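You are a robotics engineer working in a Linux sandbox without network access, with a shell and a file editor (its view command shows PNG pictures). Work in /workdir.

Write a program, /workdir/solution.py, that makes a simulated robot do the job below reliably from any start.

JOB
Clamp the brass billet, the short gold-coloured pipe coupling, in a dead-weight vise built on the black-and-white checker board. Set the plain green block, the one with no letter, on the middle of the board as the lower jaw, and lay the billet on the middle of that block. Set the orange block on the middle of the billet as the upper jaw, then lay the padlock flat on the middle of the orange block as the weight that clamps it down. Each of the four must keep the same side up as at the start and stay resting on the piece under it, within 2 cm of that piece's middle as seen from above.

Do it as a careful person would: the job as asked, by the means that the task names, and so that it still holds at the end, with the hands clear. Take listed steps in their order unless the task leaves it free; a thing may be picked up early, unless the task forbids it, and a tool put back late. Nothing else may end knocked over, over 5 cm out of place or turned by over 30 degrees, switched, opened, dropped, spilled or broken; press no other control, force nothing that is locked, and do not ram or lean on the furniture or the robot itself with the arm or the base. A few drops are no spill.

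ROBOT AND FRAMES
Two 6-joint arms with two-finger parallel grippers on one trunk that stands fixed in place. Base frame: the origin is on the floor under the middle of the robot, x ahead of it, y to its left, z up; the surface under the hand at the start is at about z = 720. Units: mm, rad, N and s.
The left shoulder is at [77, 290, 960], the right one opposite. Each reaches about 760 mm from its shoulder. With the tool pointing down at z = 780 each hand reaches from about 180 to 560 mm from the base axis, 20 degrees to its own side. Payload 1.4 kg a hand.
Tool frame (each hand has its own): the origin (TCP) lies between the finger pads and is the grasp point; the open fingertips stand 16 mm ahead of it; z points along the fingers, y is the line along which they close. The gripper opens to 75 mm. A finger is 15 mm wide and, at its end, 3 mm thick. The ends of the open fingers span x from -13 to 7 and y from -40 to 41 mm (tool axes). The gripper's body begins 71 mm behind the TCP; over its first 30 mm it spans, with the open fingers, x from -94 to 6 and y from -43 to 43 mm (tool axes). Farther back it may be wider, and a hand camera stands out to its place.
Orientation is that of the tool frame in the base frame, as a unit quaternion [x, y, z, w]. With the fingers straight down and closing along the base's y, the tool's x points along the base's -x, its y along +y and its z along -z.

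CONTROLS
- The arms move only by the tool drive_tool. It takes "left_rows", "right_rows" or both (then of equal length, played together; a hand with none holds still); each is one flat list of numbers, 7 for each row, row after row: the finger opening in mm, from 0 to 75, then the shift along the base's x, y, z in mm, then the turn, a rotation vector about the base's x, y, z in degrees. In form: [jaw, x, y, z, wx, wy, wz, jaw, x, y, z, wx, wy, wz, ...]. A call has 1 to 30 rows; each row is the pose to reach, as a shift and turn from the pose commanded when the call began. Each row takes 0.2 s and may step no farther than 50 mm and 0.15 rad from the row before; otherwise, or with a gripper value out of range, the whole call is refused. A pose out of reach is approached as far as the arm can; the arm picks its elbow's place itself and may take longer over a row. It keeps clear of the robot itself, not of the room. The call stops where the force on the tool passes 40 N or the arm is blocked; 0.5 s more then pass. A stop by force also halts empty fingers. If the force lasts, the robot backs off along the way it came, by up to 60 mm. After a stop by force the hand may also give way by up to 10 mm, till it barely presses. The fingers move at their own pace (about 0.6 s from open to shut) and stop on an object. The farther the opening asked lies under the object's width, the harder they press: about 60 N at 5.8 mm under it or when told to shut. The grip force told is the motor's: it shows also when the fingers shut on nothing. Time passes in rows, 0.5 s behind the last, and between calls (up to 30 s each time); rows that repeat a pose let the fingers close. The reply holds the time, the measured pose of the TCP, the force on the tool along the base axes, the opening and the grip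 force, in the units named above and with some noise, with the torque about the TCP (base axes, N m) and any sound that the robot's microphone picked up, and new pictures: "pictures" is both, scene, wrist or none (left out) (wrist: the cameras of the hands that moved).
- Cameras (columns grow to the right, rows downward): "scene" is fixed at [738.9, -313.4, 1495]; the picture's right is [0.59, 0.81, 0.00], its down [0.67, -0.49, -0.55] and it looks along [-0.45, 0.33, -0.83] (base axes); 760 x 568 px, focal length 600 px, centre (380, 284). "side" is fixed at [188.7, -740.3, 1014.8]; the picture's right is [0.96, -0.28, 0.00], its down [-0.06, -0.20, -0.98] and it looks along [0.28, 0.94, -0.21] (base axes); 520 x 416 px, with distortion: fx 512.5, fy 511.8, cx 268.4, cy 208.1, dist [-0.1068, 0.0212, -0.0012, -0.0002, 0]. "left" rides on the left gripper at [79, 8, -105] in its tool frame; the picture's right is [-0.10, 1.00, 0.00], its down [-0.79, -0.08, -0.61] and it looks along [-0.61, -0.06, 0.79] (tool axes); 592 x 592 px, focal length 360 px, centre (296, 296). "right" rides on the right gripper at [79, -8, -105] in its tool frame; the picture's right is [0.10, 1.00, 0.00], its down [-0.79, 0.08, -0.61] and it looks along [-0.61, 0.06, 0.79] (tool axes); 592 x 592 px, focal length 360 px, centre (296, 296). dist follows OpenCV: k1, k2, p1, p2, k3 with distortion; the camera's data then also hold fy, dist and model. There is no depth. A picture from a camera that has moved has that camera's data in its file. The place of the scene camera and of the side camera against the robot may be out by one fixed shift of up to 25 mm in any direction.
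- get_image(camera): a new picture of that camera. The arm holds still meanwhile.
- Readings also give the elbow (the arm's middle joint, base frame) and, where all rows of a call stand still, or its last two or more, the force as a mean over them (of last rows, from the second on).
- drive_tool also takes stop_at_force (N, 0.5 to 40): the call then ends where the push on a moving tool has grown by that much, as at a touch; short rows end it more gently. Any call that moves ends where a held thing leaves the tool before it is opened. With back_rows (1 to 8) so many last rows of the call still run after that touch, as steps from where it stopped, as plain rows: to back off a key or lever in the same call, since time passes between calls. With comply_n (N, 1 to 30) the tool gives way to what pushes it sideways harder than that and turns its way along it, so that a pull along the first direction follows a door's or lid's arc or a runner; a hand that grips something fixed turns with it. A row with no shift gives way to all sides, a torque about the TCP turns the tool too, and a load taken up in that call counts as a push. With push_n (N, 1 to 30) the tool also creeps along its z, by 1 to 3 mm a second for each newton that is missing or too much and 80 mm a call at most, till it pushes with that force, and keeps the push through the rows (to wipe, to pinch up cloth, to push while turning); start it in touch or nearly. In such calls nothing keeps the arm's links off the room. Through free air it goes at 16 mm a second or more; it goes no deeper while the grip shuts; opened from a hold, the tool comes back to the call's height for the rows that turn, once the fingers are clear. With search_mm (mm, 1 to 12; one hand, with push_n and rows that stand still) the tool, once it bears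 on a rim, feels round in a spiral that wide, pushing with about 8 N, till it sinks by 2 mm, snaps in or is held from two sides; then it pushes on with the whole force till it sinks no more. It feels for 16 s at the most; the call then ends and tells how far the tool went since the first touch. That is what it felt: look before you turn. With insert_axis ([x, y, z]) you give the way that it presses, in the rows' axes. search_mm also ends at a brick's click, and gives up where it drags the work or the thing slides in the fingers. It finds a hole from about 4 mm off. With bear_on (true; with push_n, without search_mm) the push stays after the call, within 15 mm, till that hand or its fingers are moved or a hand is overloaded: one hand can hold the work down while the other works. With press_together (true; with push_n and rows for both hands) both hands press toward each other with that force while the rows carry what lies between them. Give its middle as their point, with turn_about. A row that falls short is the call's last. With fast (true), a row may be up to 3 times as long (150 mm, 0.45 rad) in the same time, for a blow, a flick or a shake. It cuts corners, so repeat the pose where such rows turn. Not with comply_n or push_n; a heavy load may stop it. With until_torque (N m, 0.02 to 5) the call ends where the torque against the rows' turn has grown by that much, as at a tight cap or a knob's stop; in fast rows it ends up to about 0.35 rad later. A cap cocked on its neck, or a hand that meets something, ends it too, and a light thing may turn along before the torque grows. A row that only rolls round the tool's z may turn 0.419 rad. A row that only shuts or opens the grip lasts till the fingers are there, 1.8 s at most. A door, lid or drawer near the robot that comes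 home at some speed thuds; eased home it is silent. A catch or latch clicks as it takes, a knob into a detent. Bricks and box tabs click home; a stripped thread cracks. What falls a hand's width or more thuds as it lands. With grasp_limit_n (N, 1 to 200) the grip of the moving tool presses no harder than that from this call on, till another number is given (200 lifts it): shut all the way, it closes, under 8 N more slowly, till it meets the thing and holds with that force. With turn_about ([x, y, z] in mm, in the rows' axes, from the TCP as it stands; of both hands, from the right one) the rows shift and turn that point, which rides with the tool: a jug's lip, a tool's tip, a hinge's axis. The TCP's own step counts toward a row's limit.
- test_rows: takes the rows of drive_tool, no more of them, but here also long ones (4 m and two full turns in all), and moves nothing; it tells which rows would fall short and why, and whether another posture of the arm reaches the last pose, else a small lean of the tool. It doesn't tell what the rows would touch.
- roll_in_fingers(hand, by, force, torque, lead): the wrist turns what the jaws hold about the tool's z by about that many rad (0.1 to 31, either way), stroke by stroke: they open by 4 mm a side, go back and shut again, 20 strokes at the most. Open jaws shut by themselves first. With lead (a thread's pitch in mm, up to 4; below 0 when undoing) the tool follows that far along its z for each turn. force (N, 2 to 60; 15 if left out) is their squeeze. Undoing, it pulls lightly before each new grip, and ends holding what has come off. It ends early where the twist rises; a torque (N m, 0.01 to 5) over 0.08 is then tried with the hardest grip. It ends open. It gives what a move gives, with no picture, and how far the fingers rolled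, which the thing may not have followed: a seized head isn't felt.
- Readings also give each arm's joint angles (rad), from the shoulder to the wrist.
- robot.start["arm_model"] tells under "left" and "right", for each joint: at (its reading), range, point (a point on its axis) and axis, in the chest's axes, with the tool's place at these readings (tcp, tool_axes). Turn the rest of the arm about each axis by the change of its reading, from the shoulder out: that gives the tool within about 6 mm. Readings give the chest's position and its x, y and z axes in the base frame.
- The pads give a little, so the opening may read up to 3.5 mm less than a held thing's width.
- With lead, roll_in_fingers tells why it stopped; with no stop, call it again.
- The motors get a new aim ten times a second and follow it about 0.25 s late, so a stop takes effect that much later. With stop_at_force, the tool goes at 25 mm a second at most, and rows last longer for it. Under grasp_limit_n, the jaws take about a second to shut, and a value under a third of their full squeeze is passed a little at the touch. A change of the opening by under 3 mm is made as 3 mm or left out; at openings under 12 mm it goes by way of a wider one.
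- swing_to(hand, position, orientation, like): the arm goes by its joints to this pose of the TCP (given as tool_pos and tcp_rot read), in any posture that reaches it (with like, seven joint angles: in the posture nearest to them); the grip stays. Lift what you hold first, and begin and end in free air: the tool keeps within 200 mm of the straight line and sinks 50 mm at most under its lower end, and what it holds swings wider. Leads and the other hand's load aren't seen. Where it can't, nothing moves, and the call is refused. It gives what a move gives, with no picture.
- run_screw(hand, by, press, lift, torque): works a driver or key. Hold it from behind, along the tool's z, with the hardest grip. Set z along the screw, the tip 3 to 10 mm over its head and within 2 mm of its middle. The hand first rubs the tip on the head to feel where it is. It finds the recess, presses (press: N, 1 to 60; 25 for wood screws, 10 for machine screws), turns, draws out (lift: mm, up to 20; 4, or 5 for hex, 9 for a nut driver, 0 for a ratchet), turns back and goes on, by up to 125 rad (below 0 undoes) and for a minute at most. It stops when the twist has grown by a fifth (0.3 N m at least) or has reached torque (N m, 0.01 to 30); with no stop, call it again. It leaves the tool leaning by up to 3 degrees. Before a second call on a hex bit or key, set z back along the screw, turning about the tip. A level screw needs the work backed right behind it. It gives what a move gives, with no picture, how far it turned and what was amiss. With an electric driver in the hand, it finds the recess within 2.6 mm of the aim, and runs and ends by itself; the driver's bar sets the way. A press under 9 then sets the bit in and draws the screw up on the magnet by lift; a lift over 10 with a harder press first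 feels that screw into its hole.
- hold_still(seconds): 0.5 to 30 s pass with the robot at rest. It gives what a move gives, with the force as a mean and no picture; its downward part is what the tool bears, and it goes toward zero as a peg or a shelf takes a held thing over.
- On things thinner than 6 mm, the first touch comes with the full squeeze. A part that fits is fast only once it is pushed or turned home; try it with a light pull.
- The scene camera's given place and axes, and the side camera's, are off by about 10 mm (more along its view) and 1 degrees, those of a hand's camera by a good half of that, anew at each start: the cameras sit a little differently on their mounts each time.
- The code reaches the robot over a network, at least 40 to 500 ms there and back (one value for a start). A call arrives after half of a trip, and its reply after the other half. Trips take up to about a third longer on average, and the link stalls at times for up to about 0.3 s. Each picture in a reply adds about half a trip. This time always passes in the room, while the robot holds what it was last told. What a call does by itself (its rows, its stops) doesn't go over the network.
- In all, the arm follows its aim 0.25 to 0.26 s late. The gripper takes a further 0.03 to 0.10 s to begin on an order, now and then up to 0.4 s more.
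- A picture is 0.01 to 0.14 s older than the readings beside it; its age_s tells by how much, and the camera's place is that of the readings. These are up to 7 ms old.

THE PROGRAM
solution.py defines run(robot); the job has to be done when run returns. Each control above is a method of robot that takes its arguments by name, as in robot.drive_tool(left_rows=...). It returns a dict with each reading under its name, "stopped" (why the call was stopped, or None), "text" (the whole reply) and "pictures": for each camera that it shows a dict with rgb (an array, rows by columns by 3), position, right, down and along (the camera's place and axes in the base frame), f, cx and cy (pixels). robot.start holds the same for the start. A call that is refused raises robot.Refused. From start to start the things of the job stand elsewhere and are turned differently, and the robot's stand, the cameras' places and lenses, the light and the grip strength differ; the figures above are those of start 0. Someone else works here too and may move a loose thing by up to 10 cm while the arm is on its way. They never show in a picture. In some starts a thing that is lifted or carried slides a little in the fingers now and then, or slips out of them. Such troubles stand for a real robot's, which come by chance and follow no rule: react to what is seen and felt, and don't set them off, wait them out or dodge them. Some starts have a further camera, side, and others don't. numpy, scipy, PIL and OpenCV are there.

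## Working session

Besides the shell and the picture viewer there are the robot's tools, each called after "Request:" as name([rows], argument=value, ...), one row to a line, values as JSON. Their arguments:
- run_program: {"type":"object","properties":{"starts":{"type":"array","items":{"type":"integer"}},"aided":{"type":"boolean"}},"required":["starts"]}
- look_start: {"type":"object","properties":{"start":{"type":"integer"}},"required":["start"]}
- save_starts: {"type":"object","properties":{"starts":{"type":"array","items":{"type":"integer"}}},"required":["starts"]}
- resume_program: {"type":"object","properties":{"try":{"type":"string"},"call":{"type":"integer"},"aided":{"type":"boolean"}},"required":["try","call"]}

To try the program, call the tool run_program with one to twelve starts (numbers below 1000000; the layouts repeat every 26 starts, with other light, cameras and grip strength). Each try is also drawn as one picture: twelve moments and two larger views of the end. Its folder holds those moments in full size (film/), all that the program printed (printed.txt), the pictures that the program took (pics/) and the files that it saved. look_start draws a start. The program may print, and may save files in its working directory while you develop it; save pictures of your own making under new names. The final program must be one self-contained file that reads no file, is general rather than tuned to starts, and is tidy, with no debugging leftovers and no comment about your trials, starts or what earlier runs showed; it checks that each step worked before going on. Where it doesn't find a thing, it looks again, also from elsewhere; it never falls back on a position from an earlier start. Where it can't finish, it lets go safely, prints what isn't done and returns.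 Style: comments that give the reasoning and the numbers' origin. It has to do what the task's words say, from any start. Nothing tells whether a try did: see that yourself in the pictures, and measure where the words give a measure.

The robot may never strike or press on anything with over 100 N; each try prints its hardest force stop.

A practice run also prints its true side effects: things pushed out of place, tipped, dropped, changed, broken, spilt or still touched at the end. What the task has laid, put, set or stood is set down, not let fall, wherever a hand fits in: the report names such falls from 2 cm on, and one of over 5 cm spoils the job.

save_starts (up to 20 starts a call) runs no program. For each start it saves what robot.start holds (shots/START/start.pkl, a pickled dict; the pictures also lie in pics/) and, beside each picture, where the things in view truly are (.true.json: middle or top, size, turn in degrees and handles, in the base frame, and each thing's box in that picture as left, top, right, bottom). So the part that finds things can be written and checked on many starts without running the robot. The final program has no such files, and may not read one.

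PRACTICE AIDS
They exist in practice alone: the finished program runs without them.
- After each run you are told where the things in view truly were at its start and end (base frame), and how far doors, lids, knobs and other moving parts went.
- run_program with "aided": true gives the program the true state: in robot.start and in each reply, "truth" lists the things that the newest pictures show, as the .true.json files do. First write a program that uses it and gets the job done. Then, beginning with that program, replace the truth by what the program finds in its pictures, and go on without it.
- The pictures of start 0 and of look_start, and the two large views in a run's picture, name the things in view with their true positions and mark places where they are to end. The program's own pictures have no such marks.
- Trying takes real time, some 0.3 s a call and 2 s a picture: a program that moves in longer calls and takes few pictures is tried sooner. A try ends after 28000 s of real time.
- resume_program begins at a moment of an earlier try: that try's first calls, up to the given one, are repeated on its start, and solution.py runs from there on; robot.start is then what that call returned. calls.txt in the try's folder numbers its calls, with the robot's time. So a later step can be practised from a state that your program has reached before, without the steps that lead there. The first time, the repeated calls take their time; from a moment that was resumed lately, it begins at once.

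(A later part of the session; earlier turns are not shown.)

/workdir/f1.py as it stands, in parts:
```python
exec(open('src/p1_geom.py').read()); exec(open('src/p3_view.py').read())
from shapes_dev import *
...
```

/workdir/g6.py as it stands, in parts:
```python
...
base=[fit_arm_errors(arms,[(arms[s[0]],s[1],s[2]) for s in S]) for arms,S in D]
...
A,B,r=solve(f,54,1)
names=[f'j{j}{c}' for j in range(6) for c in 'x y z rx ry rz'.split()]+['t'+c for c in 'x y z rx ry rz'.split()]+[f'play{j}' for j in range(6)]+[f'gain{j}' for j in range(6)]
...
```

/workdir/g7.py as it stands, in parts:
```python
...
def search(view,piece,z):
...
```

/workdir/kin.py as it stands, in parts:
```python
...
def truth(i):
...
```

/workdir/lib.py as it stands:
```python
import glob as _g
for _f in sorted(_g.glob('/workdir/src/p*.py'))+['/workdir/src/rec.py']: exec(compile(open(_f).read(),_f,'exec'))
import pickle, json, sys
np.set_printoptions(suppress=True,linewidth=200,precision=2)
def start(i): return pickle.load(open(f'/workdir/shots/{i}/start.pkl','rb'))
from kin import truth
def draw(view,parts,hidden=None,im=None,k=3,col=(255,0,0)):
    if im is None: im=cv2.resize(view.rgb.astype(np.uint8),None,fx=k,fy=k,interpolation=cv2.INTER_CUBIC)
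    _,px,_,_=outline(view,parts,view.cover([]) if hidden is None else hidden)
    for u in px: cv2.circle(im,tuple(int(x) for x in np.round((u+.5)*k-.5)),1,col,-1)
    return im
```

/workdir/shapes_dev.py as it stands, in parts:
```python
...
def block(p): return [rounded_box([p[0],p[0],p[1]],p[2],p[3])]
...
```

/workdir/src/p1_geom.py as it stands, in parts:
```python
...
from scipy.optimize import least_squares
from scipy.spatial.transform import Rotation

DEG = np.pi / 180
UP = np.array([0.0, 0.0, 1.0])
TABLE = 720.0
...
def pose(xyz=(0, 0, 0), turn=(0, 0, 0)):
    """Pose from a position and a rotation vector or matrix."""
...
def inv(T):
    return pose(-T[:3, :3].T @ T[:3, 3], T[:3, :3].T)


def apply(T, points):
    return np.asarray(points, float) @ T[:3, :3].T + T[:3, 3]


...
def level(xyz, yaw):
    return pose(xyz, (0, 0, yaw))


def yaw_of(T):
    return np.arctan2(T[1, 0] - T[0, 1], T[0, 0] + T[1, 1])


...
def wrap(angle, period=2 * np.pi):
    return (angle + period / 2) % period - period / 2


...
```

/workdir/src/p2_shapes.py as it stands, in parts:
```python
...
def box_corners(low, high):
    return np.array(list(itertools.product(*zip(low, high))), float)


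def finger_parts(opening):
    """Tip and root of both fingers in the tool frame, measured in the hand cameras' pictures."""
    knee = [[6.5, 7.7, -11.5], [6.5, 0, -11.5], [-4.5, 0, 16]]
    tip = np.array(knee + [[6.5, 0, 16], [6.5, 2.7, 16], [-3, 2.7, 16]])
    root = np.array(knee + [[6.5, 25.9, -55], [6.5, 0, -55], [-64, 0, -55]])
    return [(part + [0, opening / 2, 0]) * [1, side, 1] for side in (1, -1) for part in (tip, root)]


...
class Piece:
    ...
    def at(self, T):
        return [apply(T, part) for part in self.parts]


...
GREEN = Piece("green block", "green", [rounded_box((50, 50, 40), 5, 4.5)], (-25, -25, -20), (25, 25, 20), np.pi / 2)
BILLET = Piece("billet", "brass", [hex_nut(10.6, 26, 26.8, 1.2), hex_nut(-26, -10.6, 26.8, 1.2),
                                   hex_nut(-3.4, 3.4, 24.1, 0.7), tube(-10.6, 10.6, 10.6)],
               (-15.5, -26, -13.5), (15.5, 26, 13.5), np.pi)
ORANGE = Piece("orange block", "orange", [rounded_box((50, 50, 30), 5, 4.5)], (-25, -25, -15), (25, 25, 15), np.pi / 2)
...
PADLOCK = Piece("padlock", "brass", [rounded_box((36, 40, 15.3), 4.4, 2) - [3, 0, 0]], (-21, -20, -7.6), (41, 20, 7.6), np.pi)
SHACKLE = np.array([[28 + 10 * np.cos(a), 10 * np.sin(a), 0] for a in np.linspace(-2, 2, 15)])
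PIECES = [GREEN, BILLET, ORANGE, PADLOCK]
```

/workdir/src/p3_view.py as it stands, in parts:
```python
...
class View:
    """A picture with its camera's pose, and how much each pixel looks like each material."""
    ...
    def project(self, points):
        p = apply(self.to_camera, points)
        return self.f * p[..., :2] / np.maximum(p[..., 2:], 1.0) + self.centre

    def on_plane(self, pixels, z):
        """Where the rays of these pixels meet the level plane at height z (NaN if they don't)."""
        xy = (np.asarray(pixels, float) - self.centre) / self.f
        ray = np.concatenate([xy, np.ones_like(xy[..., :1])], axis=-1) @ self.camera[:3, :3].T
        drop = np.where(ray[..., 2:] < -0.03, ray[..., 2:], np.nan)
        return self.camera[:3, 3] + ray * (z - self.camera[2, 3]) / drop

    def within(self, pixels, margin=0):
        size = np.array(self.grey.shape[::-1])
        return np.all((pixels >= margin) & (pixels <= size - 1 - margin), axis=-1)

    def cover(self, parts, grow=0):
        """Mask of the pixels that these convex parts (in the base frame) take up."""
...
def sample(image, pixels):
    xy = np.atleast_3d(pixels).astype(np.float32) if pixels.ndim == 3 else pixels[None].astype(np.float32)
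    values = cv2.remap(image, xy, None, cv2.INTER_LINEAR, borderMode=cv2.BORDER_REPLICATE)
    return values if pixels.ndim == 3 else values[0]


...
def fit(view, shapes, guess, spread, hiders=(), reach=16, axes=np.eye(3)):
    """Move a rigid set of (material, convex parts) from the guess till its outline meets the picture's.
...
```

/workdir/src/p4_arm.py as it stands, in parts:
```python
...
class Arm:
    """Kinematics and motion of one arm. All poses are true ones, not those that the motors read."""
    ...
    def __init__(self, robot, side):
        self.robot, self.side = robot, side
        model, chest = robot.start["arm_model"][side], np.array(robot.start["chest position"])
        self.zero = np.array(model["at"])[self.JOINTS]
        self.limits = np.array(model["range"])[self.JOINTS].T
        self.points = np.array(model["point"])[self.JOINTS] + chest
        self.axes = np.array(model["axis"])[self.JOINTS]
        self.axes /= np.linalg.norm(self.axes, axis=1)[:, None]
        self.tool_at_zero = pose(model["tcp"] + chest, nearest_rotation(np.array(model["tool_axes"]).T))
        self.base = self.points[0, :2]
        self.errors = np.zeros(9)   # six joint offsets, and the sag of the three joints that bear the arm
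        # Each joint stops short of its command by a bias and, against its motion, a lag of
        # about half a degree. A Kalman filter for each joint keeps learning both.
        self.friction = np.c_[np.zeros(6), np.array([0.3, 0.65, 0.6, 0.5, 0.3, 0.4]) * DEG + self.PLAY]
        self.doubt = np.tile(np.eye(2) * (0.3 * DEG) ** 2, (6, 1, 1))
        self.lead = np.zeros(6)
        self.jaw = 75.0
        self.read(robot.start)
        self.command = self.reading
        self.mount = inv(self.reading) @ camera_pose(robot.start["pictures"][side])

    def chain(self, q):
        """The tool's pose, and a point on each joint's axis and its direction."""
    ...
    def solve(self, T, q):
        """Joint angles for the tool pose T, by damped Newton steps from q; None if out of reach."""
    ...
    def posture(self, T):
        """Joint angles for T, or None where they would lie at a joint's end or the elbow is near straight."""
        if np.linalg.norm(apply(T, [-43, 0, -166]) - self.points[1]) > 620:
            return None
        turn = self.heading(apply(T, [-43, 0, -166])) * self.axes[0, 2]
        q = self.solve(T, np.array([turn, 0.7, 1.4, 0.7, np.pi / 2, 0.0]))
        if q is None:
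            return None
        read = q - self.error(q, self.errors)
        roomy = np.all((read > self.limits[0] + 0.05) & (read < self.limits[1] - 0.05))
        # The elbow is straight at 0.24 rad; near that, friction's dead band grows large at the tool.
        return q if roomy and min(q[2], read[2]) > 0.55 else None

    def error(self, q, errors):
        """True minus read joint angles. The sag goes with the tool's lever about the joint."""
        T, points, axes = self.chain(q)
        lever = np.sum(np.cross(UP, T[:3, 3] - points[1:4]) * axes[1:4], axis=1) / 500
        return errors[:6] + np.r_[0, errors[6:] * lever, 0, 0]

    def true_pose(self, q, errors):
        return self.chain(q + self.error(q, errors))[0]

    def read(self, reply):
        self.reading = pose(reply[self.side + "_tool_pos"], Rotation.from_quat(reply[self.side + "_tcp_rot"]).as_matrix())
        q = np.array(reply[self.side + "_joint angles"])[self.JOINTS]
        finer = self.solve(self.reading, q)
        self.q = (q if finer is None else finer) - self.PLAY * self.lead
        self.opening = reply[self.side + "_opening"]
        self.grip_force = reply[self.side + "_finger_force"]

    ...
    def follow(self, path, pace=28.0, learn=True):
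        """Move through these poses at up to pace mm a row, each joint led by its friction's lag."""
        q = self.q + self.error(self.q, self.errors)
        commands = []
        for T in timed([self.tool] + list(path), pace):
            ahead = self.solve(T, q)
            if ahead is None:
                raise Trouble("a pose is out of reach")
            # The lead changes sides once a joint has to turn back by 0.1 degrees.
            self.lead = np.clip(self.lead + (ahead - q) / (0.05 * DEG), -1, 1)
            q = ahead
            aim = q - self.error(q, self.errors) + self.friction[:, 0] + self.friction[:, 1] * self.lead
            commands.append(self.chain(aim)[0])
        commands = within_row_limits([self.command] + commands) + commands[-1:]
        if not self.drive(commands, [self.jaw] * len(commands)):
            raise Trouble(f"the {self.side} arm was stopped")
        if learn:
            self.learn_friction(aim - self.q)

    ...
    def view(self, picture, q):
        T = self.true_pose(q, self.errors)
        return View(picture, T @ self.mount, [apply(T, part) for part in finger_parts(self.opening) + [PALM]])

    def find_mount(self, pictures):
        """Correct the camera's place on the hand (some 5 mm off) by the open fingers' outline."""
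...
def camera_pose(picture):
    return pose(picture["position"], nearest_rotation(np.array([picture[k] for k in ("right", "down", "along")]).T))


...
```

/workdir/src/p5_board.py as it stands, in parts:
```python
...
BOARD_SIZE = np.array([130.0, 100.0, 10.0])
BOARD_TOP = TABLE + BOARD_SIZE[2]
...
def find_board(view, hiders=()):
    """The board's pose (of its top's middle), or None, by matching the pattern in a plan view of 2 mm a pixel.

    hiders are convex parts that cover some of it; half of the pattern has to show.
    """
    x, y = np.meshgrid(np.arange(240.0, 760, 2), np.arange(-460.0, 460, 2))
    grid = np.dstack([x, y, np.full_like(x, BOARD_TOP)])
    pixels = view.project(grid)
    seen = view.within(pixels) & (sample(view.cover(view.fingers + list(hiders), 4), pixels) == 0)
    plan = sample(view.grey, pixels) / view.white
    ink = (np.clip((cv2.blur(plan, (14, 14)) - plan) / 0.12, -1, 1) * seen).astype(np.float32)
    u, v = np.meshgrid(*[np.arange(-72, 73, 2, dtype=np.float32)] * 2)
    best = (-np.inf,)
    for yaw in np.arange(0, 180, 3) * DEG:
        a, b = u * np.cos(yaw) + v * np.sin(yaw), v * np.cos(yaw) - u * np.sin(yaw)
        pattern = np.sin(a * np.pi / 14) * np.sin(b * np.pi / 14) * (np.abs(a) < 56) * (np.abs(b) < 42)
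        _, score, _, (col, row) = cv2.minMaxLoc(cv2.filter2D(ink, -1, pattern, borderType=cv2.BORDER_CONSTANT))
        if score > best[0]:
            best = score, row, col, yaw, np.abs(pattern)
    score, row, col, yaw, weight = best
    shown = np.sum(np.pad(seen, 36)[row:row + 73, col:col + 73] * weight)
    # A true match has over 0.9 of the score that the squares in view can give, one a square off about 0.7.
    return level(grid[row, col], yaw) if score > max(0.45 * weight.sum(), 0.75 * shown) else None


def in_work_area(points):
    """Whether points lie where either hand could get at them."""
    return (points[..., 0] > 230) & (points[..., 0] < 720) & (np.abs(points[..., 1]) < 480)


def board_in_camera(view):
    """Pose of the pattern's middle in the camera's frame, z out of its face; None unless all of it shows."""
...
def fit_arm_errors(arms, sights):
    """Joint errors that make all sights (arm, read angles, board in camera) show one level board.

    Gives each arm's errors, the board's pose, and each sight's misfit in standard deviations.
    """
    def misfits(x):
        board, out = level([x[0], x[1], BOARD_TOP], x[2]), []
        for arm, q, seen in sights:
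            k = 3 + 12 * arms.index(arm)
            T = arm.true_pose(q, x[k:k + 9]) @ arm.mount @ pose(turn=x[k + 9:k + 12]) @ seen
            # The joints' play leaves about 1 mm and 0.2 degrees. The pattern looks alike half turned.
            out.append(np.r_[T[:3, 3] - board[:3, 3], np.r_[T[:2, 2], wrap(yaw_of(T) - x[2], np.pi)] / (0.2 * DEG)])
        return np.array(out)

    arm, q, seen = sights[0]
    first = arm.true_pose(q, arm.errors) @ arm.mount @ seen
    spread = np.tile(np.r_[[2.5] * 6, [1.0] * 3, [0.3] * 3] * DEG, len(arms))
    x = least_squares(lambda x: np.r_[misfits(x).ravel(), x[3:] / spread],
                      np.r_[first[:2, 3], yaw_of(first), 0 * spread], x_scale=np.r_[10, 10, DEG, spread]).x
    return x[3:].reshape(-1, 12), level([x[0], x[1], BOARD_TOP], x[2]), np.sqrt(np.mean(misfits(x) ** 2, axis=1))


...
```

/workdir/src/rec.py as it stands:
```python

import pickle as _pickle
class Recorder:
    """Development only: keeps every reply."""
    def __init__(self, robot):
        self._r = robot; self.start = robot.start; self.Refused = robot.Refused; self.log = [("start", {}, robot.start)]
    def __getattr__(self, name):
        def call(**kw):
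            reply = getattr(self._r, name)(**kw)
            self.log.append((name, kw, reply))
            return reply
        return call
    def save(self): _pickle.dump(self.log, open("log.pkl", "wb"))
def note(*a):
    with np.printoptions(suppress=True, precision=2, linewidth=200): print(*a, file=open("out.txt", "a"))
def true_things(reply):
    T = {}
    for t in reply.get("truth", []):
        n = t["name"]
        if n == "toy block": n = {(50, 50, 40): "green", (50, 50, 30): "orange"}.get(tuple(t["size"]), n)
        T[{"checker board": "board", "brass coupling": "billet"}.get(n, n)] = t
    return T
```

```bash
cd /workdir; cat >> g6.py <<'E'
k=[names.index('j0rx'),names.index('j0ry')]
ns=[6*len(S)+24 for arms,S in D]; o=np.r_[0,np.cumsum(ns)]
for d,(arms,S) in enumerate(D):
    a=A[o[d]:o[d+1],27*d:27*d+27]; b=B[o[d]:o[d+1]][:,k]; rr=r[o[d]:o[d+1]]
    side=np.r_[np.repeat([s[0] for s in S],6),[0]*24][:,None]
    for nm,bb in(('ry',b[:,1:]),('mirrored',b),('each',np.c_[b*(1-side),b*side])):
        m=bb.shape[1]; J=np.block([[a,bb],[np.zeros((m,27)),np.eye(m)/0.02]]); r2=np.r_[rr,np.zeros(m)]
        x=np.linalg.lstsq(J,-r2,rcond=None)[0]; print(d,nm,round(rr@rr),round(np.sum((J@x+r2)**2)),x[-m:]/DEG,np.sqrt(np.diag(np.linalg.inv(J.T@J)))[-m:]/DEG,base[d][1][:2,3]+x[:2])
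        if nm=='ry': print((base[d][0]+x[3:27].reshape(2,12))/DEG)
E
python3 g6.py | tail -n +7; python3 -c "
import pickle
for r in ['006_start7','007_start12','007_start18','007_start9']:
    L=pickle.load(open(f'runs/{r}/log.pkl','rb'))
    for k in(0,10,30): print(L[k][2]['chest position'],L[k][2]['chest axes'])
"
```

```text
0 ry 62 35 [-1.04] [0.2] [590.5    4.09]
[[ 0.69  0.8  -0.   -2.63  1.58  0.18 -0.09  0.13  0.27 -0.04  0.1   0.04]
 [-0.51  1.46 -1.16 -0.85 -0.27  2.47  0.04  0.22  0.36 -0.02  0.04  0.21]]
0 mirrored 62 30 [-0.43 -0.68] [0.21 0.26] [590.35   4.05]
0 each 62 26 [-0.14 -0.55 -0.71 -0.78] [0.29 0.36 0.28 0.37] [590.36   3.52]
1 ry 31 26 [-0.6] [0.26] [577.85 -91.22]
[[-0.15  1.09 -1.04  3.11  0.07 -1.83  0.24  0.8  -0.23 -0.07 -0.11 -0.11]
 [ 0.24  0.98 -0.2   1.26 -0.11 -3.29 -0.28  0.33  0.33  0.02  0.09  0.17]]
1 mirrored 31 26 [-0.02 -0.58] [0.22 0.34] [577.85 -91.22]
1 each 31 26 [-0.03 -0.48 -0.09 -0.58] [0.24 0.43 0.47 0.54] [577.83 -91.18]
2 ry 46 28 [-1.18] [0.27] [ 549.55 -100.17]
[[ 1.61  0.6   0.19 -0.16 -0.1  -4.34  0.37  0.46  0.23  0.2  -0.   -0.16]
 [-1.37  1.88 -0.21  3.75  0.43 -1.29  0.01  0.21  0.22  0.11 -0.07  0.12]]
2 mirrored 46 25 [-0.35 -0.87] [0.21 0.33] [ 549.44 -100.25]
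2 each 46 22 [-0.29 -0.55 -0.74 -1.01] [0.23 0.4  0.46 0.54] [549.3  -99.98]
3 ry 41 33 [-0.72] [0.26] [ 520.09 -118.56]
[[ 0.12  0.25 -0.45 -1.69 -2.73  1.3   0.51  0.12  0.14 -0.14 -0.2  -0.11]
 [-1.62  0.7   0.54  0.31 -0.72 -2.16 -0.03 -0.04 -0.01 -0.01 -0.13 -0.1 ]]
3 mirrored 41 33 [-0.21 -0.54] [0.23 0.33] [ 520.09 -118.52]
3 each 41 32 [-0.23 -0.67 -0.14 -0.37] [0.25 0.42 0.48 0.51] [ 520.13 -118.56]
[-0.1, -0.2, 960.1] [[1.0, -0.0002, 0.0], [0.0002, 1.0, 0.0], [0.0, 0.0, 1.0]]
[-0.1, -0.2, 960.1] [[1.0, 0.0, 0.0], [0.0, 1.0, 0.0], [0.0, 0.0, 1.0]]
[-0.1, -0.2, 960.1] [[1.0, 0.0, 0.0], [0.0, 1.0, 0.0], [0.0, 0.0, 1.0]]
[-0.1, -0.1, 960.1] [[1.0, -0.0002, 0.0], [0.0002, 1.0, 0.0], [0.0, 0.0, 1.0]]
[-0.1, -0.1, 960.1] [[1.0, 0.0, 0.0], [0.0, 1.0, 0.0], [0.0, 0.0, 1.0]]
[-0.1, -0.1, 960.1] [[1.0, 0.0, 0.0], [0.0, 1.0, 0.0], [0.0, 0.0, 1.0]]
[-0.1, -0.0, 960.0] [[1.0, -0.0002, 0.0], [0.0002, 1.0, 0.0], [0.0, 0.0, 1.0]]
[-0.1, -0.0, 960.0] [[1.0, 0.0, 0.0], [0.0, 1.0, 0.0], [0.0, 0.0, 1.0]]
[-0.1, -0.0, 960.0] [[1.0, 0.0, 0.0], [0.0, 1.0, 0.0], [0.0, 0.0, 1.0]]
[0.2, 0.0, 960.0] [[1.0, -0.0002, 0.0], [0.0002, 1.0, 0.0], [0.0, 0.0, 1.0]]
[0.2, 0.0, 960.0] [[1.0, 0.0, 0.0], [0.0, 1.0, 0.0], [0.0, 0.0, 1.0]]
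[0.2, 0.0, 960.0] [[1.0, 0.0, 0.0], [0.0, 1.0, 0.0], [0.0, 0.0, 1.0]]
```

```bash
cd /workdir; python3 - <<'E'
s=open('src/p1_geom.py').read()
s=s.replace("from scipy.spatial.transform","from scipy.spatial import ConvexHull\nfrom scipy.spatial.transform")
open('src/p1_geom.py','w').write(s)

s=open('src/p4_arm.py').read()
s=s.replace('''        self.errors = np.zeros(9)   # six joint offsets, and the sag of the three joints that bear the arm
''','''        # Six joint offsets, the sag of the three joints that bear the arm, and the lean of its stand.
        self.errors = np.zeros(11)
''')
s=s.replace("errors[6:] * lever","errors[6:9] * lever")
s=s.replace('''    def true_pose(self, q, errors):
        return self.chain(q + self.error(q, errors))[0]
''','''    def stand(self, errors):
        return pose(self.points[0], (errors[9], errors[10], 0)) @ pose(-self.points[0])

    def true_pose(self, q, errors):
        return self.stand(errors) @ self.chain(q + self.error(q, errors))[0]
''')
s=s.replace("q = self.solve(T, np.array([turn,","q = self.solve(inv(self.stand(self.errors)) @ T, np.array([turn,")
s=s.replace("ahead = self.solve(T, q)","ahead = self.solve(inv(self.stand(self.errors)) @ T, q)")
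open('src/p4_arm.py','w').write(s)

s=open('src/p5_board.py').read()
s=s.replace("k = 3 + 12 * arms.index(arm)","k = 3 + 14 * arms.index(arm)").replace("x[k:k + 9]) @ arm.mount @ pose(turn=x[k + 9:k + 12])","x[k:k + 11]) @ arm.mount @ pose(turn=x[k + 11:k + 14])")
s=s.replace("np.r_[[2.5] * 6, [1.0] * 3, [0.3] * 3]","np.r_[[2.5] * 6, [1.0] * 5, [0.3] * 3]").replace("reshape(-1, 12)","reshape(-1, 14)")
a=s.index("    hiders are convex parts that cover"); b=s.index('def in_work_area')
s=s[:a]+'''    hiders are convex parts that cover some of it; three tenths of the pattern have to show.
    """
    x, y = np.meshgrid(np.arange(240.0, 760, 2), np.arange(-460.0, 460, 2))
    grid = np.dstack([x, y, np.full_like(x, BOARD_TOP)])
    pixels = view.project(grid)
    seen = (view.within(pixels) & (sample(view.cover(view.fingers + list(hiders), 4), pixels) == 0)).astype(np.float32)
    plan = sample(view.grey, pixels) / view.white
    ink = np.clip((cv2.blur(plan, (14, 14)) - plan) / 0.12, -1, 1) * seen
    u, v = np.meshgrid(*[np.arange(-72.0, 73, 2)] * 2)
    best, board = 0, None
    for yaw in np.arange(0, 180, 3) * DEG:
        a, b = u * np.cos(yaw) + v * np.sin(yaw), v * np.cos(yaw) - u * np.sin(yaw)
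        pattern = np.sin(a * np.pi / 14) * np.sin(b * np.pi / 14) * (np.abs(a) < 56) * (np.abs(b) < 42)
        pattern /= np.abs(pattern).sum()
        score = cv2.filter2D(ink, -1, pattern, borderType=cv2.BORDER_CONSTANT)
        shown = cv2.filter2D(seen, -1, np.abs(pattern), borderType=cv2.BORDER_CONSTANT)
        # The squares in view agree to over 0.9 in a true match, and to about 0.7 in one that is a square off.
        _, merit, _, (col, row) = cv2.minMaxLoc((score - 0.75 * shown) * (shown > 0.3))
        if merit > best:
            best, board = merit, level(grid[row, col], yaw)
    return board


'''+s[b:]
open('src/p5_board.py','w').write(s)
E
cat > g8.py <<'E'
from lib import *
import types,time
D=[]
for r in ['006_start7','007_start12','007_start18','007_start9']:
    L=pickle.load(open(f'runs/{r}/log.pkl','rb')); rob=types.SimpleNamespace(start=L[0][2])
    arms=[Arm(rob,s) for s in('right','left')]; S=[]; P={a.side:[] for a in arms}; V=[]
    for k,(n,kw,rep) in enumerate(L[1:]):
        for a in arms:
            if a.side+'_rows' in kw:
                q0=a.q+a.PLAY*a.lead; l=a.lead; a.lead=0*l; a.read(rep); a.lead=np.clip(l+(a.q-q0)/(0.1*DEG),-1,1); a.read(rep)
                if a.side in rep['pictures']:
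                    v=a.view(rep['pictures'][a.side],a.q); B=board_in_camera(v); P[a.side].append(rep['pictures'][a.side])
                    if B is not None and len(P[a.side])<=6: S.append((a,a.q,B))
                    V.append((a,a.q,rep['pictures'][a.side],len(P[a.side])))
    for a in arms: a.find_mount(P[a.side][:6]); a.robot=None
    E,b,mis=fit_arm_errors(arms,S); print(E/DEG,mis)
    for a,e in zip(arms,E): a.errors=e[:11]; a.mount=a.mount@pose(turn=e[11:])
    D.append((int(r.split('start')[1]),arms,b,V))
    for a,q,p,k in V:
        if k>6:
            t=time.time(); B=find_board(a.view(p,q)); print(a.side,k,None if B is None else (B[:2,3]-b[:2,3]).round(),end='; ')
    print(time.time()-t)
pickle.dump(D,open('views.pkl','wb'))
o=[]
for i in range(40):
    p=start(i)['pictures']['scene']; B=find_board(View(p,camera_pose(p))); o.append(None if B is None else round(np.linalg.norm(B[:2,3]-truth(i)['board']['centre'][:2])))
print(o)
E
python3 g8.py; python3 - <<'E'
s=open('/workdir/g7.py').read()
s=s[:s.index("for r in ['006")]+'''
for st,arms,b,V in pickle.load(open('views.pkl','rb')):
    Z={}
    for a,q,p,k in V:
        v=a.view(p,q)
        for nm,P in names.items():
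            for f,i0,i1 in search(v,P,720):
                if f.seen*f.match>0.8: Z.setdefault((a.side,k>7,nm),[]).append(f.T[2,3]-720-P.height/2)
    for k in sorted(Z): print(st,k,np.round(Z[k],1))
'''
open('/workdir/g9.py','w').write(s)
E
python3 g9.py
```

```text
[[ 0.67  0.01  0.08 -2.53  1.64  0.3   0.04  0.15  0.24 -0.26 -0.5  -0.17  0.09 -0.03]
 [-0.56  1.4  -1.31 -0.72 -0.54  2.31 -0.15  0.22  0.59  0.45 -0.99 -0.07  0.04  0.  ]] [0.17 0.34 0.39 0.4  0.23 0.64 0.31 0.57 0.48 1.01 0.47 0.53]
right 7 [2. 1.]; left 7 [-2.  1.]; right 8 [-0.  1.]; right 9 [-0. -1.]; right 10 [-2.  1.]; right 11 [-4.  1.]; right 12 [-0. -1.]; right 13 [ 2. -5.]; right 14 [-2. -3.]; right 15 [-4. -5.]; left 8 None; left 9 [-2.  3.]; left 10 None; left 11 [-8.  5.]; 0.5007643699645996
[[-0.17  1.27 -0.29  2.95  0.07 -1.85 -0.13 -0.04 -0.31  0.02 -0.59 -0.06 -0.09 -0.11]
 [ 0.26  0.9  -0.22  1.3  -0.14 -3.19 -0.31  0.33  0.34  0.13 -0.55 -0.01  0.09  0.18]] [0.38 0.25 0.19 0.23 0.37 0.46 0.65 0.57 0.47 0.49 0.47 0.75]
right 7 [0. 1.]; left 7 [-4.  3.]; right 8 [-2.  1.]; right 9 [-4.  1.]; right 10 [0. 1.]; right 11 [0. 1.]; right 12 [-2.  1.]; right 13 [-4. -1.]; right 14 [-2.  1.]; right 15 [-4. -3.]; left 8 None; left 9 None; left 10 [-8.  3.]; left 11 [-10.   7.]; 0.5411527156829834
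[[ 1.63 -0.29  0.33  0.02 -0.16 -4.32  0.37  0.27  0.2  -0.48 -0.43 -0.02 -0.02 -0.13]
 [-1.45  1.18 -0.1   3.89  0.2  -1.27  0.02  0.17  0.19  0.7  -0.95 -0.04 -0.1  -0.02]] [0.4  0.41 0.37 0.63 0.39 0.43 0.24 0.29 0.29 0.53 0.45]
right 7 [ 1. -0.]; left 7 [ 1. -0.]; right 8 [-1. -0.]; right 9 [-3. -0.]; right 10 None; right 11 [-3. -0.]; right 12 [ 3. -2.]; right 13 [ 1. -2.]; right 14 [ 1. -0.]; right 15 [ 3. -0.]; left 8 [-3.  4.]; left 9 None; left 10 [1. 2.]; left 11 [-3.  4.]; 0.5315117835998535
[[ 0.13  0.79 -1.09 -1.45 -2.77  1.18  0.05  0.31  0.28 -0.11 -0.55 -0.22 -0.17 -0.1 ]
 [-1.7   0.46  0.4   0.45 -0.66 -2.11 -0.09 -0.01  0.04  0.18 -0.38 -0.11 -0.1  -0.04]] [0.69 0.56 0.81 0.77 0.74 0.36 0.38 0.29 0.39 0.37 0.46 0.37]
right 7 [-1. -0.]; left 7 [-1.  4.]; right 8 [ 3. -0.]; right 9 [3. 2.]; right 10 None; right 11 [3. 2.]; right 12 [-3.  2.]; right 13 [-1.  2.]; right 14 [-1.  2.]; right 15 [-5. -2.]; left 8 [-7.  8.]; left 9 [-9.  6.]; left 10 [-9.  6.]; left 11 [-9. 10.]; left 12 [-3.  6.]; left 13 None; left 14 None; left 15 [-7.  8.]; 0.5113744735717773
[9, 22, 17, 19, 21, 16, 13, 45, 9, 18, 26, 17, 29, 25, 15, 9, 28, 12, 53, 22, 6, 22, 31, 52, 24, 26, 16, 22, 29, 31, 19, 31, 33, 21, 27, 38, 47, 28, 37, 26]
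7 ('left', False, 'billet') [-1.8 -2.6 -2.2 -2.3 -2.3]
7 ('left', False, 'orange') [-3.4 -3.2 -2.1 -2.9 -4. ]
7 ('left', False, 'padlock') [-1.3]
7 ('left', True, 'billet') [-2.4]
7 ('left', True, 'green') [-2.5 -2.7 -2.5 -3. ]
7 ('left', True, 'orange') [-2.8]
7 ('right', False, 'billet') [-2.6 -2.8 -3.2 -1.6 -2.2]
7 ('right', False, 'green') [-2.7 -2.9 -4.1 -3.7]
7 ('right', False, 'orange') [-2.7 -3.1 -3.8 -3.  -3.9 -3.3]
7 ('right', True, 'billet') [-2.4 -2.  -2.2 -1.3 -2.1]
7 ('right', True, 'green') [-2.1]
7 ('right', True, 'orange') [-2.5 -1.5 -3.  -1.9]
7 ('right', True, 'padlock') [-3.3 -2.2 -4. ]
12 ('left', False, 'billet') [-1.3 -1.9 -3.2 -2.3 -1.3]
12 ('left', False, 'orange') [-4.  -4.9]
12 ('left', False, 'padlock') [-0.  -0.8]
12 ('left', True, 'billet') [-2.4]
12 ('left', True, 'green') [-2.2 -1.8 -2.7 -2.6]
12 ('left', True, 'orange') [-4.6 -4.8]
12 ('right', False, 'billet') [-1.1 -1.2 -0.5 -3.4 -1.6 -1.8]
12 ('right', False, 'green') [-0.8 -1.4]
12 ('right', False, 'orange') [-0.9 -1.7 -1.2 -1.2 -1.4 -1.7]
12 ('right', True, 'billet') [-0.1 -1.9 -0.1 -0.1 -0.4 -0.7]
12 ('right', True, 'green') [0.2]
12 ('right', True, 'orange') [ 0.9 -1.1]
12 ('right', True, 'padlock') [-0.9 -2.2 -0.1 -0.7]
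18 ('left', False, 'billet') [-1.9 -2.7]
18 ('left', False, 'orange') [-2.4 -2.1 -1.5 -2.4 -1.6 -1.8]
18 ('left', False, 'padlock') [ 0.1 -1.5]
18 ('left', True, 'billet') [-0.8]
18 ('left', True, 'green') [-1.5 -2.4 -1.3 -0.9]
18 ('left', True, 'orange') [-0.7]
18 ('right', False, 'billet') [-1.3 -1.7 -1.3 -2.3]
18 ('right', False, 'green') [-2.1 -2.8 -3.7]
18 ('right', False, 'orange') [-2.2 -1.8 -1.4 -2.3 -2.8 -1.3 -2.3]
18 ('right', True, 'billet') [-1.2 -1.2 -2. ]
18 ('right', True, 'green') [-1.5 -0.6]
18 ('right', True, 'orange') [-1.4 -2.5 -0.6 -0.8]
18 ('right', True, 'padlock') [-1.3 -1.6 -0.9 -0.6]
9 ('left', False, 'billet') [-3.3 -3.7 -1.2]
9 ('left', False, 'padlock') [-1.]
9 ('left', True, 'billet') [-2.7]
9 ('left', True, 'green') [-3.5 -3.7 -2.7 -2.9 -3.4]
9 ('left', True, 'orange') [-3.9 -4.2 -3.5 -3.4 -3.5 -2.7]
9 ('right', False, 'billet') [-0.8 -2.3 -3.4]
9 ('right', False, 'green') [-1.6 -2.4]
9 ('right', False, 'orange') [-2.  -2.6 -4. ]
9 ('right', True, 'billet') [-0.2 -0.4 -0.8 -0.5 -0.7]
9 ('right', True, 'padlock') [-2.3 -2.8 -1.5 -1.7]
```

```bash
cd /workdir; cat > src/p6_table.py <<'E'
# ---------------------------------------------------------------- what stands where

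BIN_RIM = 857.0   # height of the bins behind the board, triangulated from the hand cameras' pictures


def faces(points):
    """The planes (normal, offset) that bound the points' convex hull."""
    return np.unique(ConvexHull(points).equations.round(4), axis=0)


def skin(part):
    """Points on the surface of a convex part, under a centimetre apart."""
    points = []
    for a, b, c in part[ConvexHull(part).simplices]:
        n = int(max(np.linalg.norm([a - b, b - c, c - a], axis=1)) // 8) + 1
        points += [a + (b - a) * i / n + (c - a) * j / n for i in range(n + 1) for j in range(n + 1 - i)]
    points = np.array(points)
    return np.r_[part, points[np.unique(np.round(points / 8), axis=0, return_index=True)[1]]]


FINGER_SKIN = np.concatenate([skin(part) for part in finger_parts(0.0)[:2]])
# The gripper's body, the wrist, the camera's stalk and the camera.
HAND_SKIN = np.concatenate([skin(box_corners(low, high)) for low, high in [
    ((-94, -70, -100), (8, 70, -55)), ((-115, -45, -215), (10, 45, -100)),
    ((8, -15, -130), (80, 15, -95)), ((64, -24, -120), (94, 24, -90))]])


def hand_skin(opening):
    finger = FINGER_SKIN + [0, opening / 2, 0]
    return np.r_[HAND_SKIN, finger, finger * [1, -1, 1]]


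def clearance(points, obstacles):
    """Least distance from the points to the obstacles; near their corners it errs on the low side."""
    return min(((points @ planes[:, :3].T + planes[:, 3]).max(axis=1).min() for planes in obstacles), default=1e3)


class Table:
    """What is known of the things on the table, kept up to date from the hand cameras' pictures."""

    def __init__(self):
        self.board = None
        self.bins = []
        self.places = {}    # piece -> pose
        self.stack = []     # the pieces that have been seen to sit right, from the board up
        self.seen = set()   # the pieces that the latest picture showed clearly
        self.spots = []     # where things have stood, so that the table is known to be there

    def map_bins(self, view):
        """The bins' blue-grey insides are seen through their rims, which gives the rims' outlines."""
        mask = (view.masks["bin"] > 0.5) & (view.cover(view.fingers, 8) == 0)
        mask = cv2.morphologyEx(mask.astype(np.uint8), cv2.MORPH_OPEN, np.ones((7, 7), np.uint8))
        for contour in cv2.findContours(mask, cv2.RETR_EXTERNAL, cv2.CHAIN_APPROX_NONE)[0]:
            rim = view.on_plane(contour[:, 0], BIN_RIM)[:, :2]
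            rim = rim[np.linalg.norm(rim, axis=1) < 1000].astype(np.float32)
            if len(rim) > 150 and cv2.contourArea(contour) > 2500:
                rim = cv2.approxPolyDP(cv2.convexHull(rim), 3, True)[:, 0]
                # 10 mm are added all round for a clip on the rim.
                self.bins.append(faces([[x, y, z] for x, y in rim for z in (TABLE - 50, BIN_RIM)]) - [0, 0, 0, 10])

    def obstacles(self, without=()):
        boxes = [apply(T, piece.box) for piece, T in self.places.items() if piece not in without]
        if self.board is not None:
            boxes.append(apply(self.board, box_corners(BOARD_SIZE * [-0.5, -0.5, -1], BOARD_SIZE * [0.5, 0.5, 0])))
        return [faces(box) for box in boxes] + self.bins

    def hiders(self, view, pieces=(), T=None):
        """What may hide these pieces at T: the fingers, and other pieces nearer to the camera."""
        def distance(P):
            return np.inf if P is None else np.linalg.norm(P[:3, 3] - view.camera[:3, 3])
        return view.fingers + [apply(P, piece.box) for piece, P in self.places.items()
                               if piece not in pieces and distance(P) < distance(T)]

    def seat(self):
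        """The point on which the next piece has to be centred."""
        if not self.stack:
            return self.board[:3, 3].copy()
        top = self.places[self.stack[-1]][:3, 3] + UP * self.stack[-1].height / 2
        if BILLET in self.stack:
            # The billet is the narrow support, so all above it is balanced over its middle.
            top[:2] = self.places[BILLET][:2, 3]
        return top

    def offset(self, piece):
        """The middle of the piece's underside, from the seat."""
        return self.places[piece][:3, 3] - UP * piece.height / 2 - self.seat()

    def update(self, view, held=None):
        """Follow the pieces in this picture, forget those that have left their place, and look for the lost."""
        self.seen = set()
        loose = [piece for piece in PIECES if piece in self.places and piece not in self.stack + [held]]
        for group in [[piece] for piece in loose] + ([self.stack] if self.stack else []):
            if self.track(view, group):
                self.seen.update(group)
        for piece in list(self.places):
            if piece is not held and self.is_gone(view, piece):
                del self.places[piece]
                self.seen.discard(piece)
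                self.stack = list(itertools.takewhile(lambda p: p is not piece, self.stack))
        for piece in PIECES:
            if piece not in self.places:
                self.search(view, piece)

    def track(self, view, group):
        """Fit these pieces as one body, from where they were last seen. Tells whether they showed clearly."""
        base = self.places[group[0]]
        relative = [inv(base) @ self.places[piece] for piece in group]
        distance = np.linalg.norm(base[:3, 3] - view.camera[:3, 3])
        # Seen from another posture, a thing seems up to a centimetre off.
        result = fit(view, [(piece.material, piece.at(T)) for piece, T in zip(group, relative)],
                     level(base[:3, 3], yaw_of(base)), [8, 8, 4, 0.5 * DEG, 0.5 * DEG, 6 * DEG],
                     self.hiders(view, group, base), reach=max(12 * view.f / distance, 10))
        if result.seen < 0.4 or result.match < 0.6:
            return False
        for piece, T in zip(group, relative):
            self.places[piece] = result.T @ T
        return True

    def is_gone(self, view, piece):
        """Whether most of the piece's place is in view and yet shows hardly any of its colour."""
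        T = self.places[piece]
        if not view.within(view.project(T[:3, 3]), 10):
            return False
        whole = view.cover(piece.at(T)) > 0
        shown = whole & (view.cover(self.hiders(view, [piece], T), 3) == 0)
        return shown.sum() > 0.6 * whole.sum() > 0 and np.mean(view.masks[piece.material][shown] > 0.4) < 0.2

    def search(self, view, piece):
        """Fit the piece to each patch of its colour, resting on the table, the board or another piece."""
        taken = view.fingers + [part for other, T in self.places.items()
                                if other.material == piece.material for part in other.at(T)]
        mask = ((view.masks[piece.material] > 0.4) & (view.cover(taken, 3) == 0)).astype(np.uint8)
        mask = cv2.morphologyEx(mask, cv2.MORPH_OPEN, np.ones((2, 2), np.uint8))
        count, _, stats, middles = cv2.connectedComponentsWithStats(
            cv2.morphologyEx(mask, cv2.MORPH_CLOSE, np.ones((7, 7), np.uint8)))
        supports = [(TABLE, np.zeros(2), np.inf), (BOARD_TOP, self.board[:2, 3], 75)]
        supports += [(T[2, 3] + other.height / 2, T[:2, 3], 30) for other, T in self.places.items()]
        fits = []
        for k, (height, middle, radius) in itertools.product(range(1, count), supports):
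            spot = view.on_plane(middles[k], height + piece.height / 2)
            if (stats[k, cv2.CC_STAT_AREA] > 150 and in_work_area(spot) and np.linalg.norm(spot[:2] - middle) < radius
                    and clearance(spot[None], self.bins) > 0):
                for yaw in np.arange(0, piece.period, 22.5 * DEG):
                    T = level(spot, yaw)
                    fits.append(fit(view, [piece.shape], T, [10, 10, 3, 0.5 * DEG, 0.5 * DEG, 15 * DEG],
                                    self.hiders(view, [piece], T)))
        best = max(fits, key=lambda f: f.seen * f.match, default=None)
        # The right shape meets about 0.9 of its outline, the other brass one about 0.4.
        if best is not None and best.seen * best.match > 0.65:
            T = turned_to_shackle(view, best.T) if piece is PADLOCK else best.T
            if T is not None:
                self.places[piece] = T
                self.seen.add(piece)


def turned_to_shackle(view, T):
    """Of the padlock body's four quarter turns, the one with the shackle's edges all along its arc, or None."""
    grey = cv2.GaussianBlur(view.grey / view.white, (0, 0), 0.8)
    size = int(7 * view.f / np.linalg.norm(T[:3, 3] - view.camera[:3, 3])) | 1
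    busy = cv2.morphologyEx(grey, cv2.MORPH_GRADIENT, np.ones((size, size), np.uint8))
    busy[view.cover(PADLOCK.at(T) + view.fingers, size // 2 + 1) > 0] = 0
    body = PADLOCK.parts[0].mean(axis=0)
    turns = [T @ pose(body, UP * k * np.pi / 2) @ pose(-body) for k in range(4)]
    arcs = [view.project(apply(P, SHACKLE)) for P in turns]
    scores = [np.median(sample(busy, arc) * view.within(arc)) for arc in arcs]
    second, first = np.sort(scores)[-2:]
    return turns[np.argmax(scores)] if first > max(0.2, 1.5 * second) else None


E
cat > g10.py <<'E'
from lib import *
import time
names={'green':GREEN,'orange':ORANGE,'billet':BILLET,'padlock':PADLOCK}
print(len(HAND_SKIN),len(FINGER_SKIN))
import lib
for st,arms,b,V in pickle.load(open('views.pkl','rb')):
    Tt=truth(st); W=Table(); W.board=b
    for a,q,p,k in V:
        if k==7: W.map_bins(a.view(p,q))
    G=np.dstack(np.meshgrid(np.arange(200,800,10),np.arange(-500,500,10))).reshape(-1,2)
    ins=np.array([clearance(np.array([[x,y,800.]]),W.bins)<0 for x,y in G]); I=G[ins]
    print(st,len(W.bins),[I[s][np.argmin(I[s,0]+abs(I[s,1]))] for s in(I[:,1]<0,I[:,1]>0)],I[:,0].min())
    for a,q,p,k in V:
        v=a.view(p,q); t=time.time(); W2=Table(); W2.board=b; W2.bins=W.bins; W2.update(v); W.update(v)
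        f=lambda W:' '.join(f"{n}{np.round(W.places[P][:2,3]-Tt[n]['centre'][:2]).astype(int)}{round(wrap(yaw_of(W.places[P])/DEG-Tt[n]['yaw']-90,360 if P is PADLOCK else P.period/DEG))}" for n,P in names.items() if P in W.seen)
        print(' ',a.side,k,round(time.time()-t,1),f(W2),' || ',[p.name[0] for p in W.seen],len(W.places))
E
python3 g10.py
```

```text
2292 151
7 4 [array([ 610, -180]), array([630, 160])] 610
  right 1 0.3 green[9 5]1 orange[10  5]2 billet[9 4]0  ||  ['b', 'g', 'o'] 3
  right 2 0.2 green[9 4]0 orange[10  4]1 billet[9 2]1  ||  ['b', 'g', 'o'] 3
  right 3 0.2 green[10  3]0 orange[12  3]0 billet[10  2]0  ||  ['b', 'g', 'o'] 3
  right 4 0.2 green[11  4]0 orange[12  4]0 billet[10  1]0  ||  ['b', 'g', 'o'] 3
  right 5 0.3 orange[13  3]1  ||  ['o'] 3
  right 6 0.2 orange[14  2]1 billet[11  1]0  ||  ['b', 'g', 'o'] 3
  right 7 0.0   ||  [] 3
  left 1 0.3 billet[ 9 -2]0  ||  ['b', 'o'] 3
  left 2 0.3 billet[ 9 -1]0  ||  ['b'] 3
  left 3 0.3 orange[12  1]0 billet[10  0]0 padlock[0 1]1  ||  ['p', 'b', 'o'] 4
  left 4 0.3 orange[13  1]1 billet[11 -1]0 padlock[0 0]0  ||  ['p', 'b', 'o'] 4
  left 5 0.2 orange[12  3]1  ||  ['b', 'o'] 4
  left 6 0.2 orange[13  3]1 billet[11  0]0  ||  ['b', 'g', 'o'] 4
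  left 7 0.0 orange[10  1]0  ||  ['o'] 4
  right 8 0.2 billet[11  1]0  ||  ['b', 'g', 'o'] 4
  right 9 0.2 green[10  2]0 orange[13  3]1 billet[11  1]0  ||  ['b', 'g', 'o'] 4
  right 10 0.3 green[8 4]0 billet[9 3]0  ||  ['b', 'g', 'o'] 4
  right 11 0.2 green[10  5]1 orange[11  5]0 billet[10  3]0  ||  ['b', 'g', 'o'] 4
  right 12 0.3 padlock[2 0]0  ||  ['p'] 4
  right 13 0.3 padlock[1 0]-1  ||  ['p', 'b'] 4
  right 14 0.3 orange[12  6]2 billet[10  1]0 padlock[0 1]0  ||  ['p', 'b', 'o'] 4
  right 15 0.3 orange[12  2]0 billet[11  1]-1  ||  ['p', 'b', 'o'] 4
  left 8 0.3 green[11 -2]0 billet[11 -2]0  ||  ['b', 'g', 'o'] 4
  left 9 0.3 green[11 -1]0  ||  ['g'] 4
  left 10 0.2 green[12 -1]0 orange[15  1]1 billet[12 -1]0  ||  ['b', 'g', 'o'] 4
  left 11 0.3 green[13 -2]0 orange[14 -1]1 billet[10  0]1  ||  ['p', 'b', 'g', 'o'] 4
12 4 [array([ 590, -110]), array([590, 230])] 590
  right 1 0.5 green[-8  3]0 orange[-7  2]0 billet[-8  1]0  ||  ['b', 'g', 'o'] 3
  right 2 0.1 green[-8  2]-1 orange[-6  1]0 billet[-8  0]-1  ||  ['b', 'g', 'o'] 3
  right 3 0.1 orange[-6  0]-1 billet[-8  0]-1  ||  ['b', 'o'] 3
  right 4 0.3 orange[-5  1]-1 billet[-8 -1]-1  ||  ['b', 'g', 'o'] 3
  right 5 0.1 billet[-7  0]0  ||  ['b', 'o'] 3
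  right 6 0.3 orange[-5 -1]-1 billet[-7 -1]-1  ||  ['b', 'o'] 3
  right 7 0.1 orange[-6  1]-1 billet[-7  1]-1  ||  ['b', 'o'] 3
  left 1 0.3 billet[-9 -2]-1  ||  ['b'] 3
  left 2 0.3 billet[-7 -2]-1 padlock[-20  -1]-3  ||  ['p', 'b'] 4
  left 3 0.3 billet[-7 -2]0 padlock[-20   0]1  ||  ['p', 'b'] 4
  left 4 0.3 billet[-6 -3]0 padlock[-19  -1]0  ||  ['p', 'b'] 4
  left 5 0.3 orange[-3  0]-1 billet[-7 -1]-1 padlock[-19   0]-1  ||  ['p', 'b', 'o'] 4
  left 6 0.3 orange[-3  0]0 billet[-7 -1]-1 padlock[-19  -1]-1  ||  ['p', 'b', 'o'] 4
  left 7 0.1 orange[-6 -1]-1 billet[-10   0]0  ||  ['b', 'o'] 4
  right 8 0.2 orange[-7  0]0 billet[-10   0]-1  ||  ['b', 'o'] 4
  right 9 0.2 orange[-7  3]-1 billet[-10   2]-1  ||  ['b', 'o'] 4
  right 10 0.2 green[-9  2]-1 orange[-7  2]0 billet[-9  1]-1  ||  ['b', 'g', 'o'] 4
  right 11 0.2 orange[-6  2]-1 billet[-8  1]-1  ||  ['b', 'o'] 4
  right 12 0.3 padlock[-21   0]0  ||  ['p', 'b'] 4
  right 13 0.3 padlock[-21   0]-1  ||  ['p', 'b'] 4
  right 14 0.3 orange[-7  2]-2 billet[-9  1]0 padlock[-21   0]0  ||  ['p', 'b', 'o'] 4
  right 15 0.3 orange[-7 -1]0 billet[-8  0]-1  ||  ['p', 'b', 'o'] 4
  left 8 0.3 green[-7 -3]-1 padlock[-21  -1]1  ||  ['p', 'b', 'g'] 4
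  left 9 0.4 green[-7 -2]-1 billet[-9 -3]0  ||  ['p', 'b', 'g', 'o'] 4
  left 10 0.2 green[-6 -1]-1 orange[-3 -3]0  ||  ['b', 'g', 'o'] 4
  left 11 0.3 green[-6 -2]-1 orange[-3 -3]0 billet[-9 -2]0 padlock[-20  -2]-1  ||  ['p', 'b', 'g', 'o'] 4
18 4 [array([ 600, -170]), array([600, 170])] 590
  right 1 0.5 green[-11  10]2 orange[-9 15]1 billet[-9  9]1  ||  ['b', 'g', 'o'] 3
  right 2 0.1 green[-11   9]2 orange[-9 12]1 billet[-9  9]1  ||  ['b', 'g', 'o'] 3
  right 3 0.2 orange[-7 13]1 billet[-8  9]1  ||  ['b', 'o'] 3
  right 4 0.1 green[-11  11]1 orange[-10  14]1 billet[-10  10]1  ||  ['b', 'g', 'o'] 3
  right 5 0.2 orange[-7 13]1  ||  ['o'] 3
  right 6 0.3 orange[-7 12]1 billet[-7  9]1  ||  ['b', 'o'] 3
  right 7 0.0 orange[-7 14]1  ||  ['o'] 3
  left 1 0.4 orange[-9 11]1 billet[-10   7]1  ||  ['b', 'o'] 3
  left 2 0.3 orange[-8 11]1  ||  ['o'] 3
  left 3 0.3 orange[-8 12]1 padlock[-13   9]3  ||  ['p', 'b', 'o'] 4
  left 4 0.3 orange[-7 11]1 padlock[-14   8]2  ||  ['p', 'b', 'o'] 4
  left 5 0.2 orange[-7 12]1  ||  ['p', 'o'] 4
  left 6 0.3 orange[-8 13]1 billet[-8  9]1 padlock[-14   7]1  ||  ['p', 'b', 'o'] 4
  left 7 0.0 orange[-7 11]1  ||  ['o'] 4
  right 8 0.2 green[-11   9]1 orange[-8 12]1 billet[-9  9]1  ||  ['b', 'g', 'o'] 4
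  right 9 0.2 green[-12  10]1 billet[-10  10]1  ||  ['b', 'g', 'o'] 4
  right 10 0.3 green[-12  10]1 orange[-9 14]2 billet[-10  10]1  ||  ['b', 'g', 'o'] 4
  right 11 0.2 green[-11  10]1 orange[-9 14]0 billet[-9 10]1  ||  ['b', 'g', 'o'] 4
  right 12 0.2 padlock[-13   6]1  ||  ['p'] 4
  right 13 0.3 padlock[-14   7]1  ||  ['p', 'b'] 4
  right 14 0.3 orange[-7 15]2 padlock[-14   7]1  ||  ['p', 'o'] 4
  right 15 0.3   ||  ['p', 'b'] 4
  left 8 0.2 green[-12   7]2 orange[-9 10]1 billet[-10   8]1  ||  ['b', 'g', 'o'] 4
  left 9 0.3 green[-11   9]1  ||  ['p', 'b', 'g', 'o'] 4
  left 10 0.2 green[-10   9]1 orange[-7 13]1 billet[-8  9]1  ||  ['b', 'g', 'o'] 4
  left 11 0.3 green[-11   9]1 orange[-7 13]2  ||  ['p', 'b', 'g', 'o'] 4
9 4 [array([ 560, -170]), array([550, 200])] 550
  right 1 0.4 green[ 1 14]2 orange[ 1 16]1 billet[ 4 13]1  ||  ['b', 'g', 'o'] 3
  right 2 0.3 green[ 0 10]2 orange[ 1 11]2 billet[ 5 11]0  ||  ['b', 'g', 'o'] 3
  right 3 0.1 billet[ 6 11]1  ||  ['b'] 3
  right 4 0.1 orange[ 0 13]2 billet[ 3 12]0  ||  ['b', 'o'] 3
  right 5 0.2 billet[ 5 10]2  ||  ['b'] 3
  right 6 0.3 billet[ 6 10]1  ||  ['b'] 3
  right 7 0.1   ||  ['b'] 3
  left 1 0.2 billet[4 9]1 padlock[-1  8]2  ||  ['p', 'b'] 4
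  left 2 0.3   ||  [] 4
  left 3 0.2 billet[ 6 10]1 padlock[-1  7]2  ||  ['p', 'b'] 4
  left 4 0.2 billet[7 9]1 padlock[-1  7]2  ||  ['p', 'b'] 4
  left 5 0.2 billet[ 5 10]1 padlock[-1  7]2  ||  ['p', 'b'] 4
  left 6 0.2 billet[ 6 11]2  ||  ['p', 'b'] 4
  left 7 0.1 billet[ 4 11]2  ||  ['b'] 4
  right 8 0.1 billet[ 7 11]1  ||  ['b'] 4
  right 9 0.1 billet[ 6 12]1  ||  ['b', 'o'] 4
  right 10 0.2 billet[ 6 14]1  ||  ['b', 'g', 'o'] 4
  right 11 0.2 billet[ 7 12]1  ||  ['b', 'o'] 4
  right 12 0.3 padlock[0 9]1  ||  ['p', 'b'] 4
  right 13 0.2 padlock[ 0 10]1  ||  ['p'] 4
  right 14 0.3 billet[ 5 14]0 padlock[-1 11]1  ||  ['p', 'b'] 4
  right 15 0.2   ||  ['p', 'o'] 4
  left 8 0.4 green[0 6]1 orange[1 7]1 padlock[-4 11]5  ||  ['p', 'g', 'o'] 4
  left 9 0.3 green[0 6]1 billet[ 0 10]2  ||  ['p', 'b', 'g', 'o'] 4
  left 10 0.1 green[1 8]2  ||  ['g', 'o'] 4
  left 11 0.4 green[1 7]2 orange[2 9]2 billet[ 0 14]2 padlock[-3 11]2  ||  ['p', 'b', 'g', 'o'] 4
  left 12 0.4 green[0 6]2 orange[1 8]2  ||  ['b', 'g', 'o'] 4
  left 13 0.2 green[-1  7]1 orange[0 8]2  ||  ['b', 'g', 'o'] 4
  left 14 0.2 orange[ 1 10]2 billet[ 3 12]1  ||  ['b', 'g', 'o'] 4
  left 15 0.2 green[0 6]1 orange[1 8]2  ||  ['b', 'g', 'o'] 4
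```

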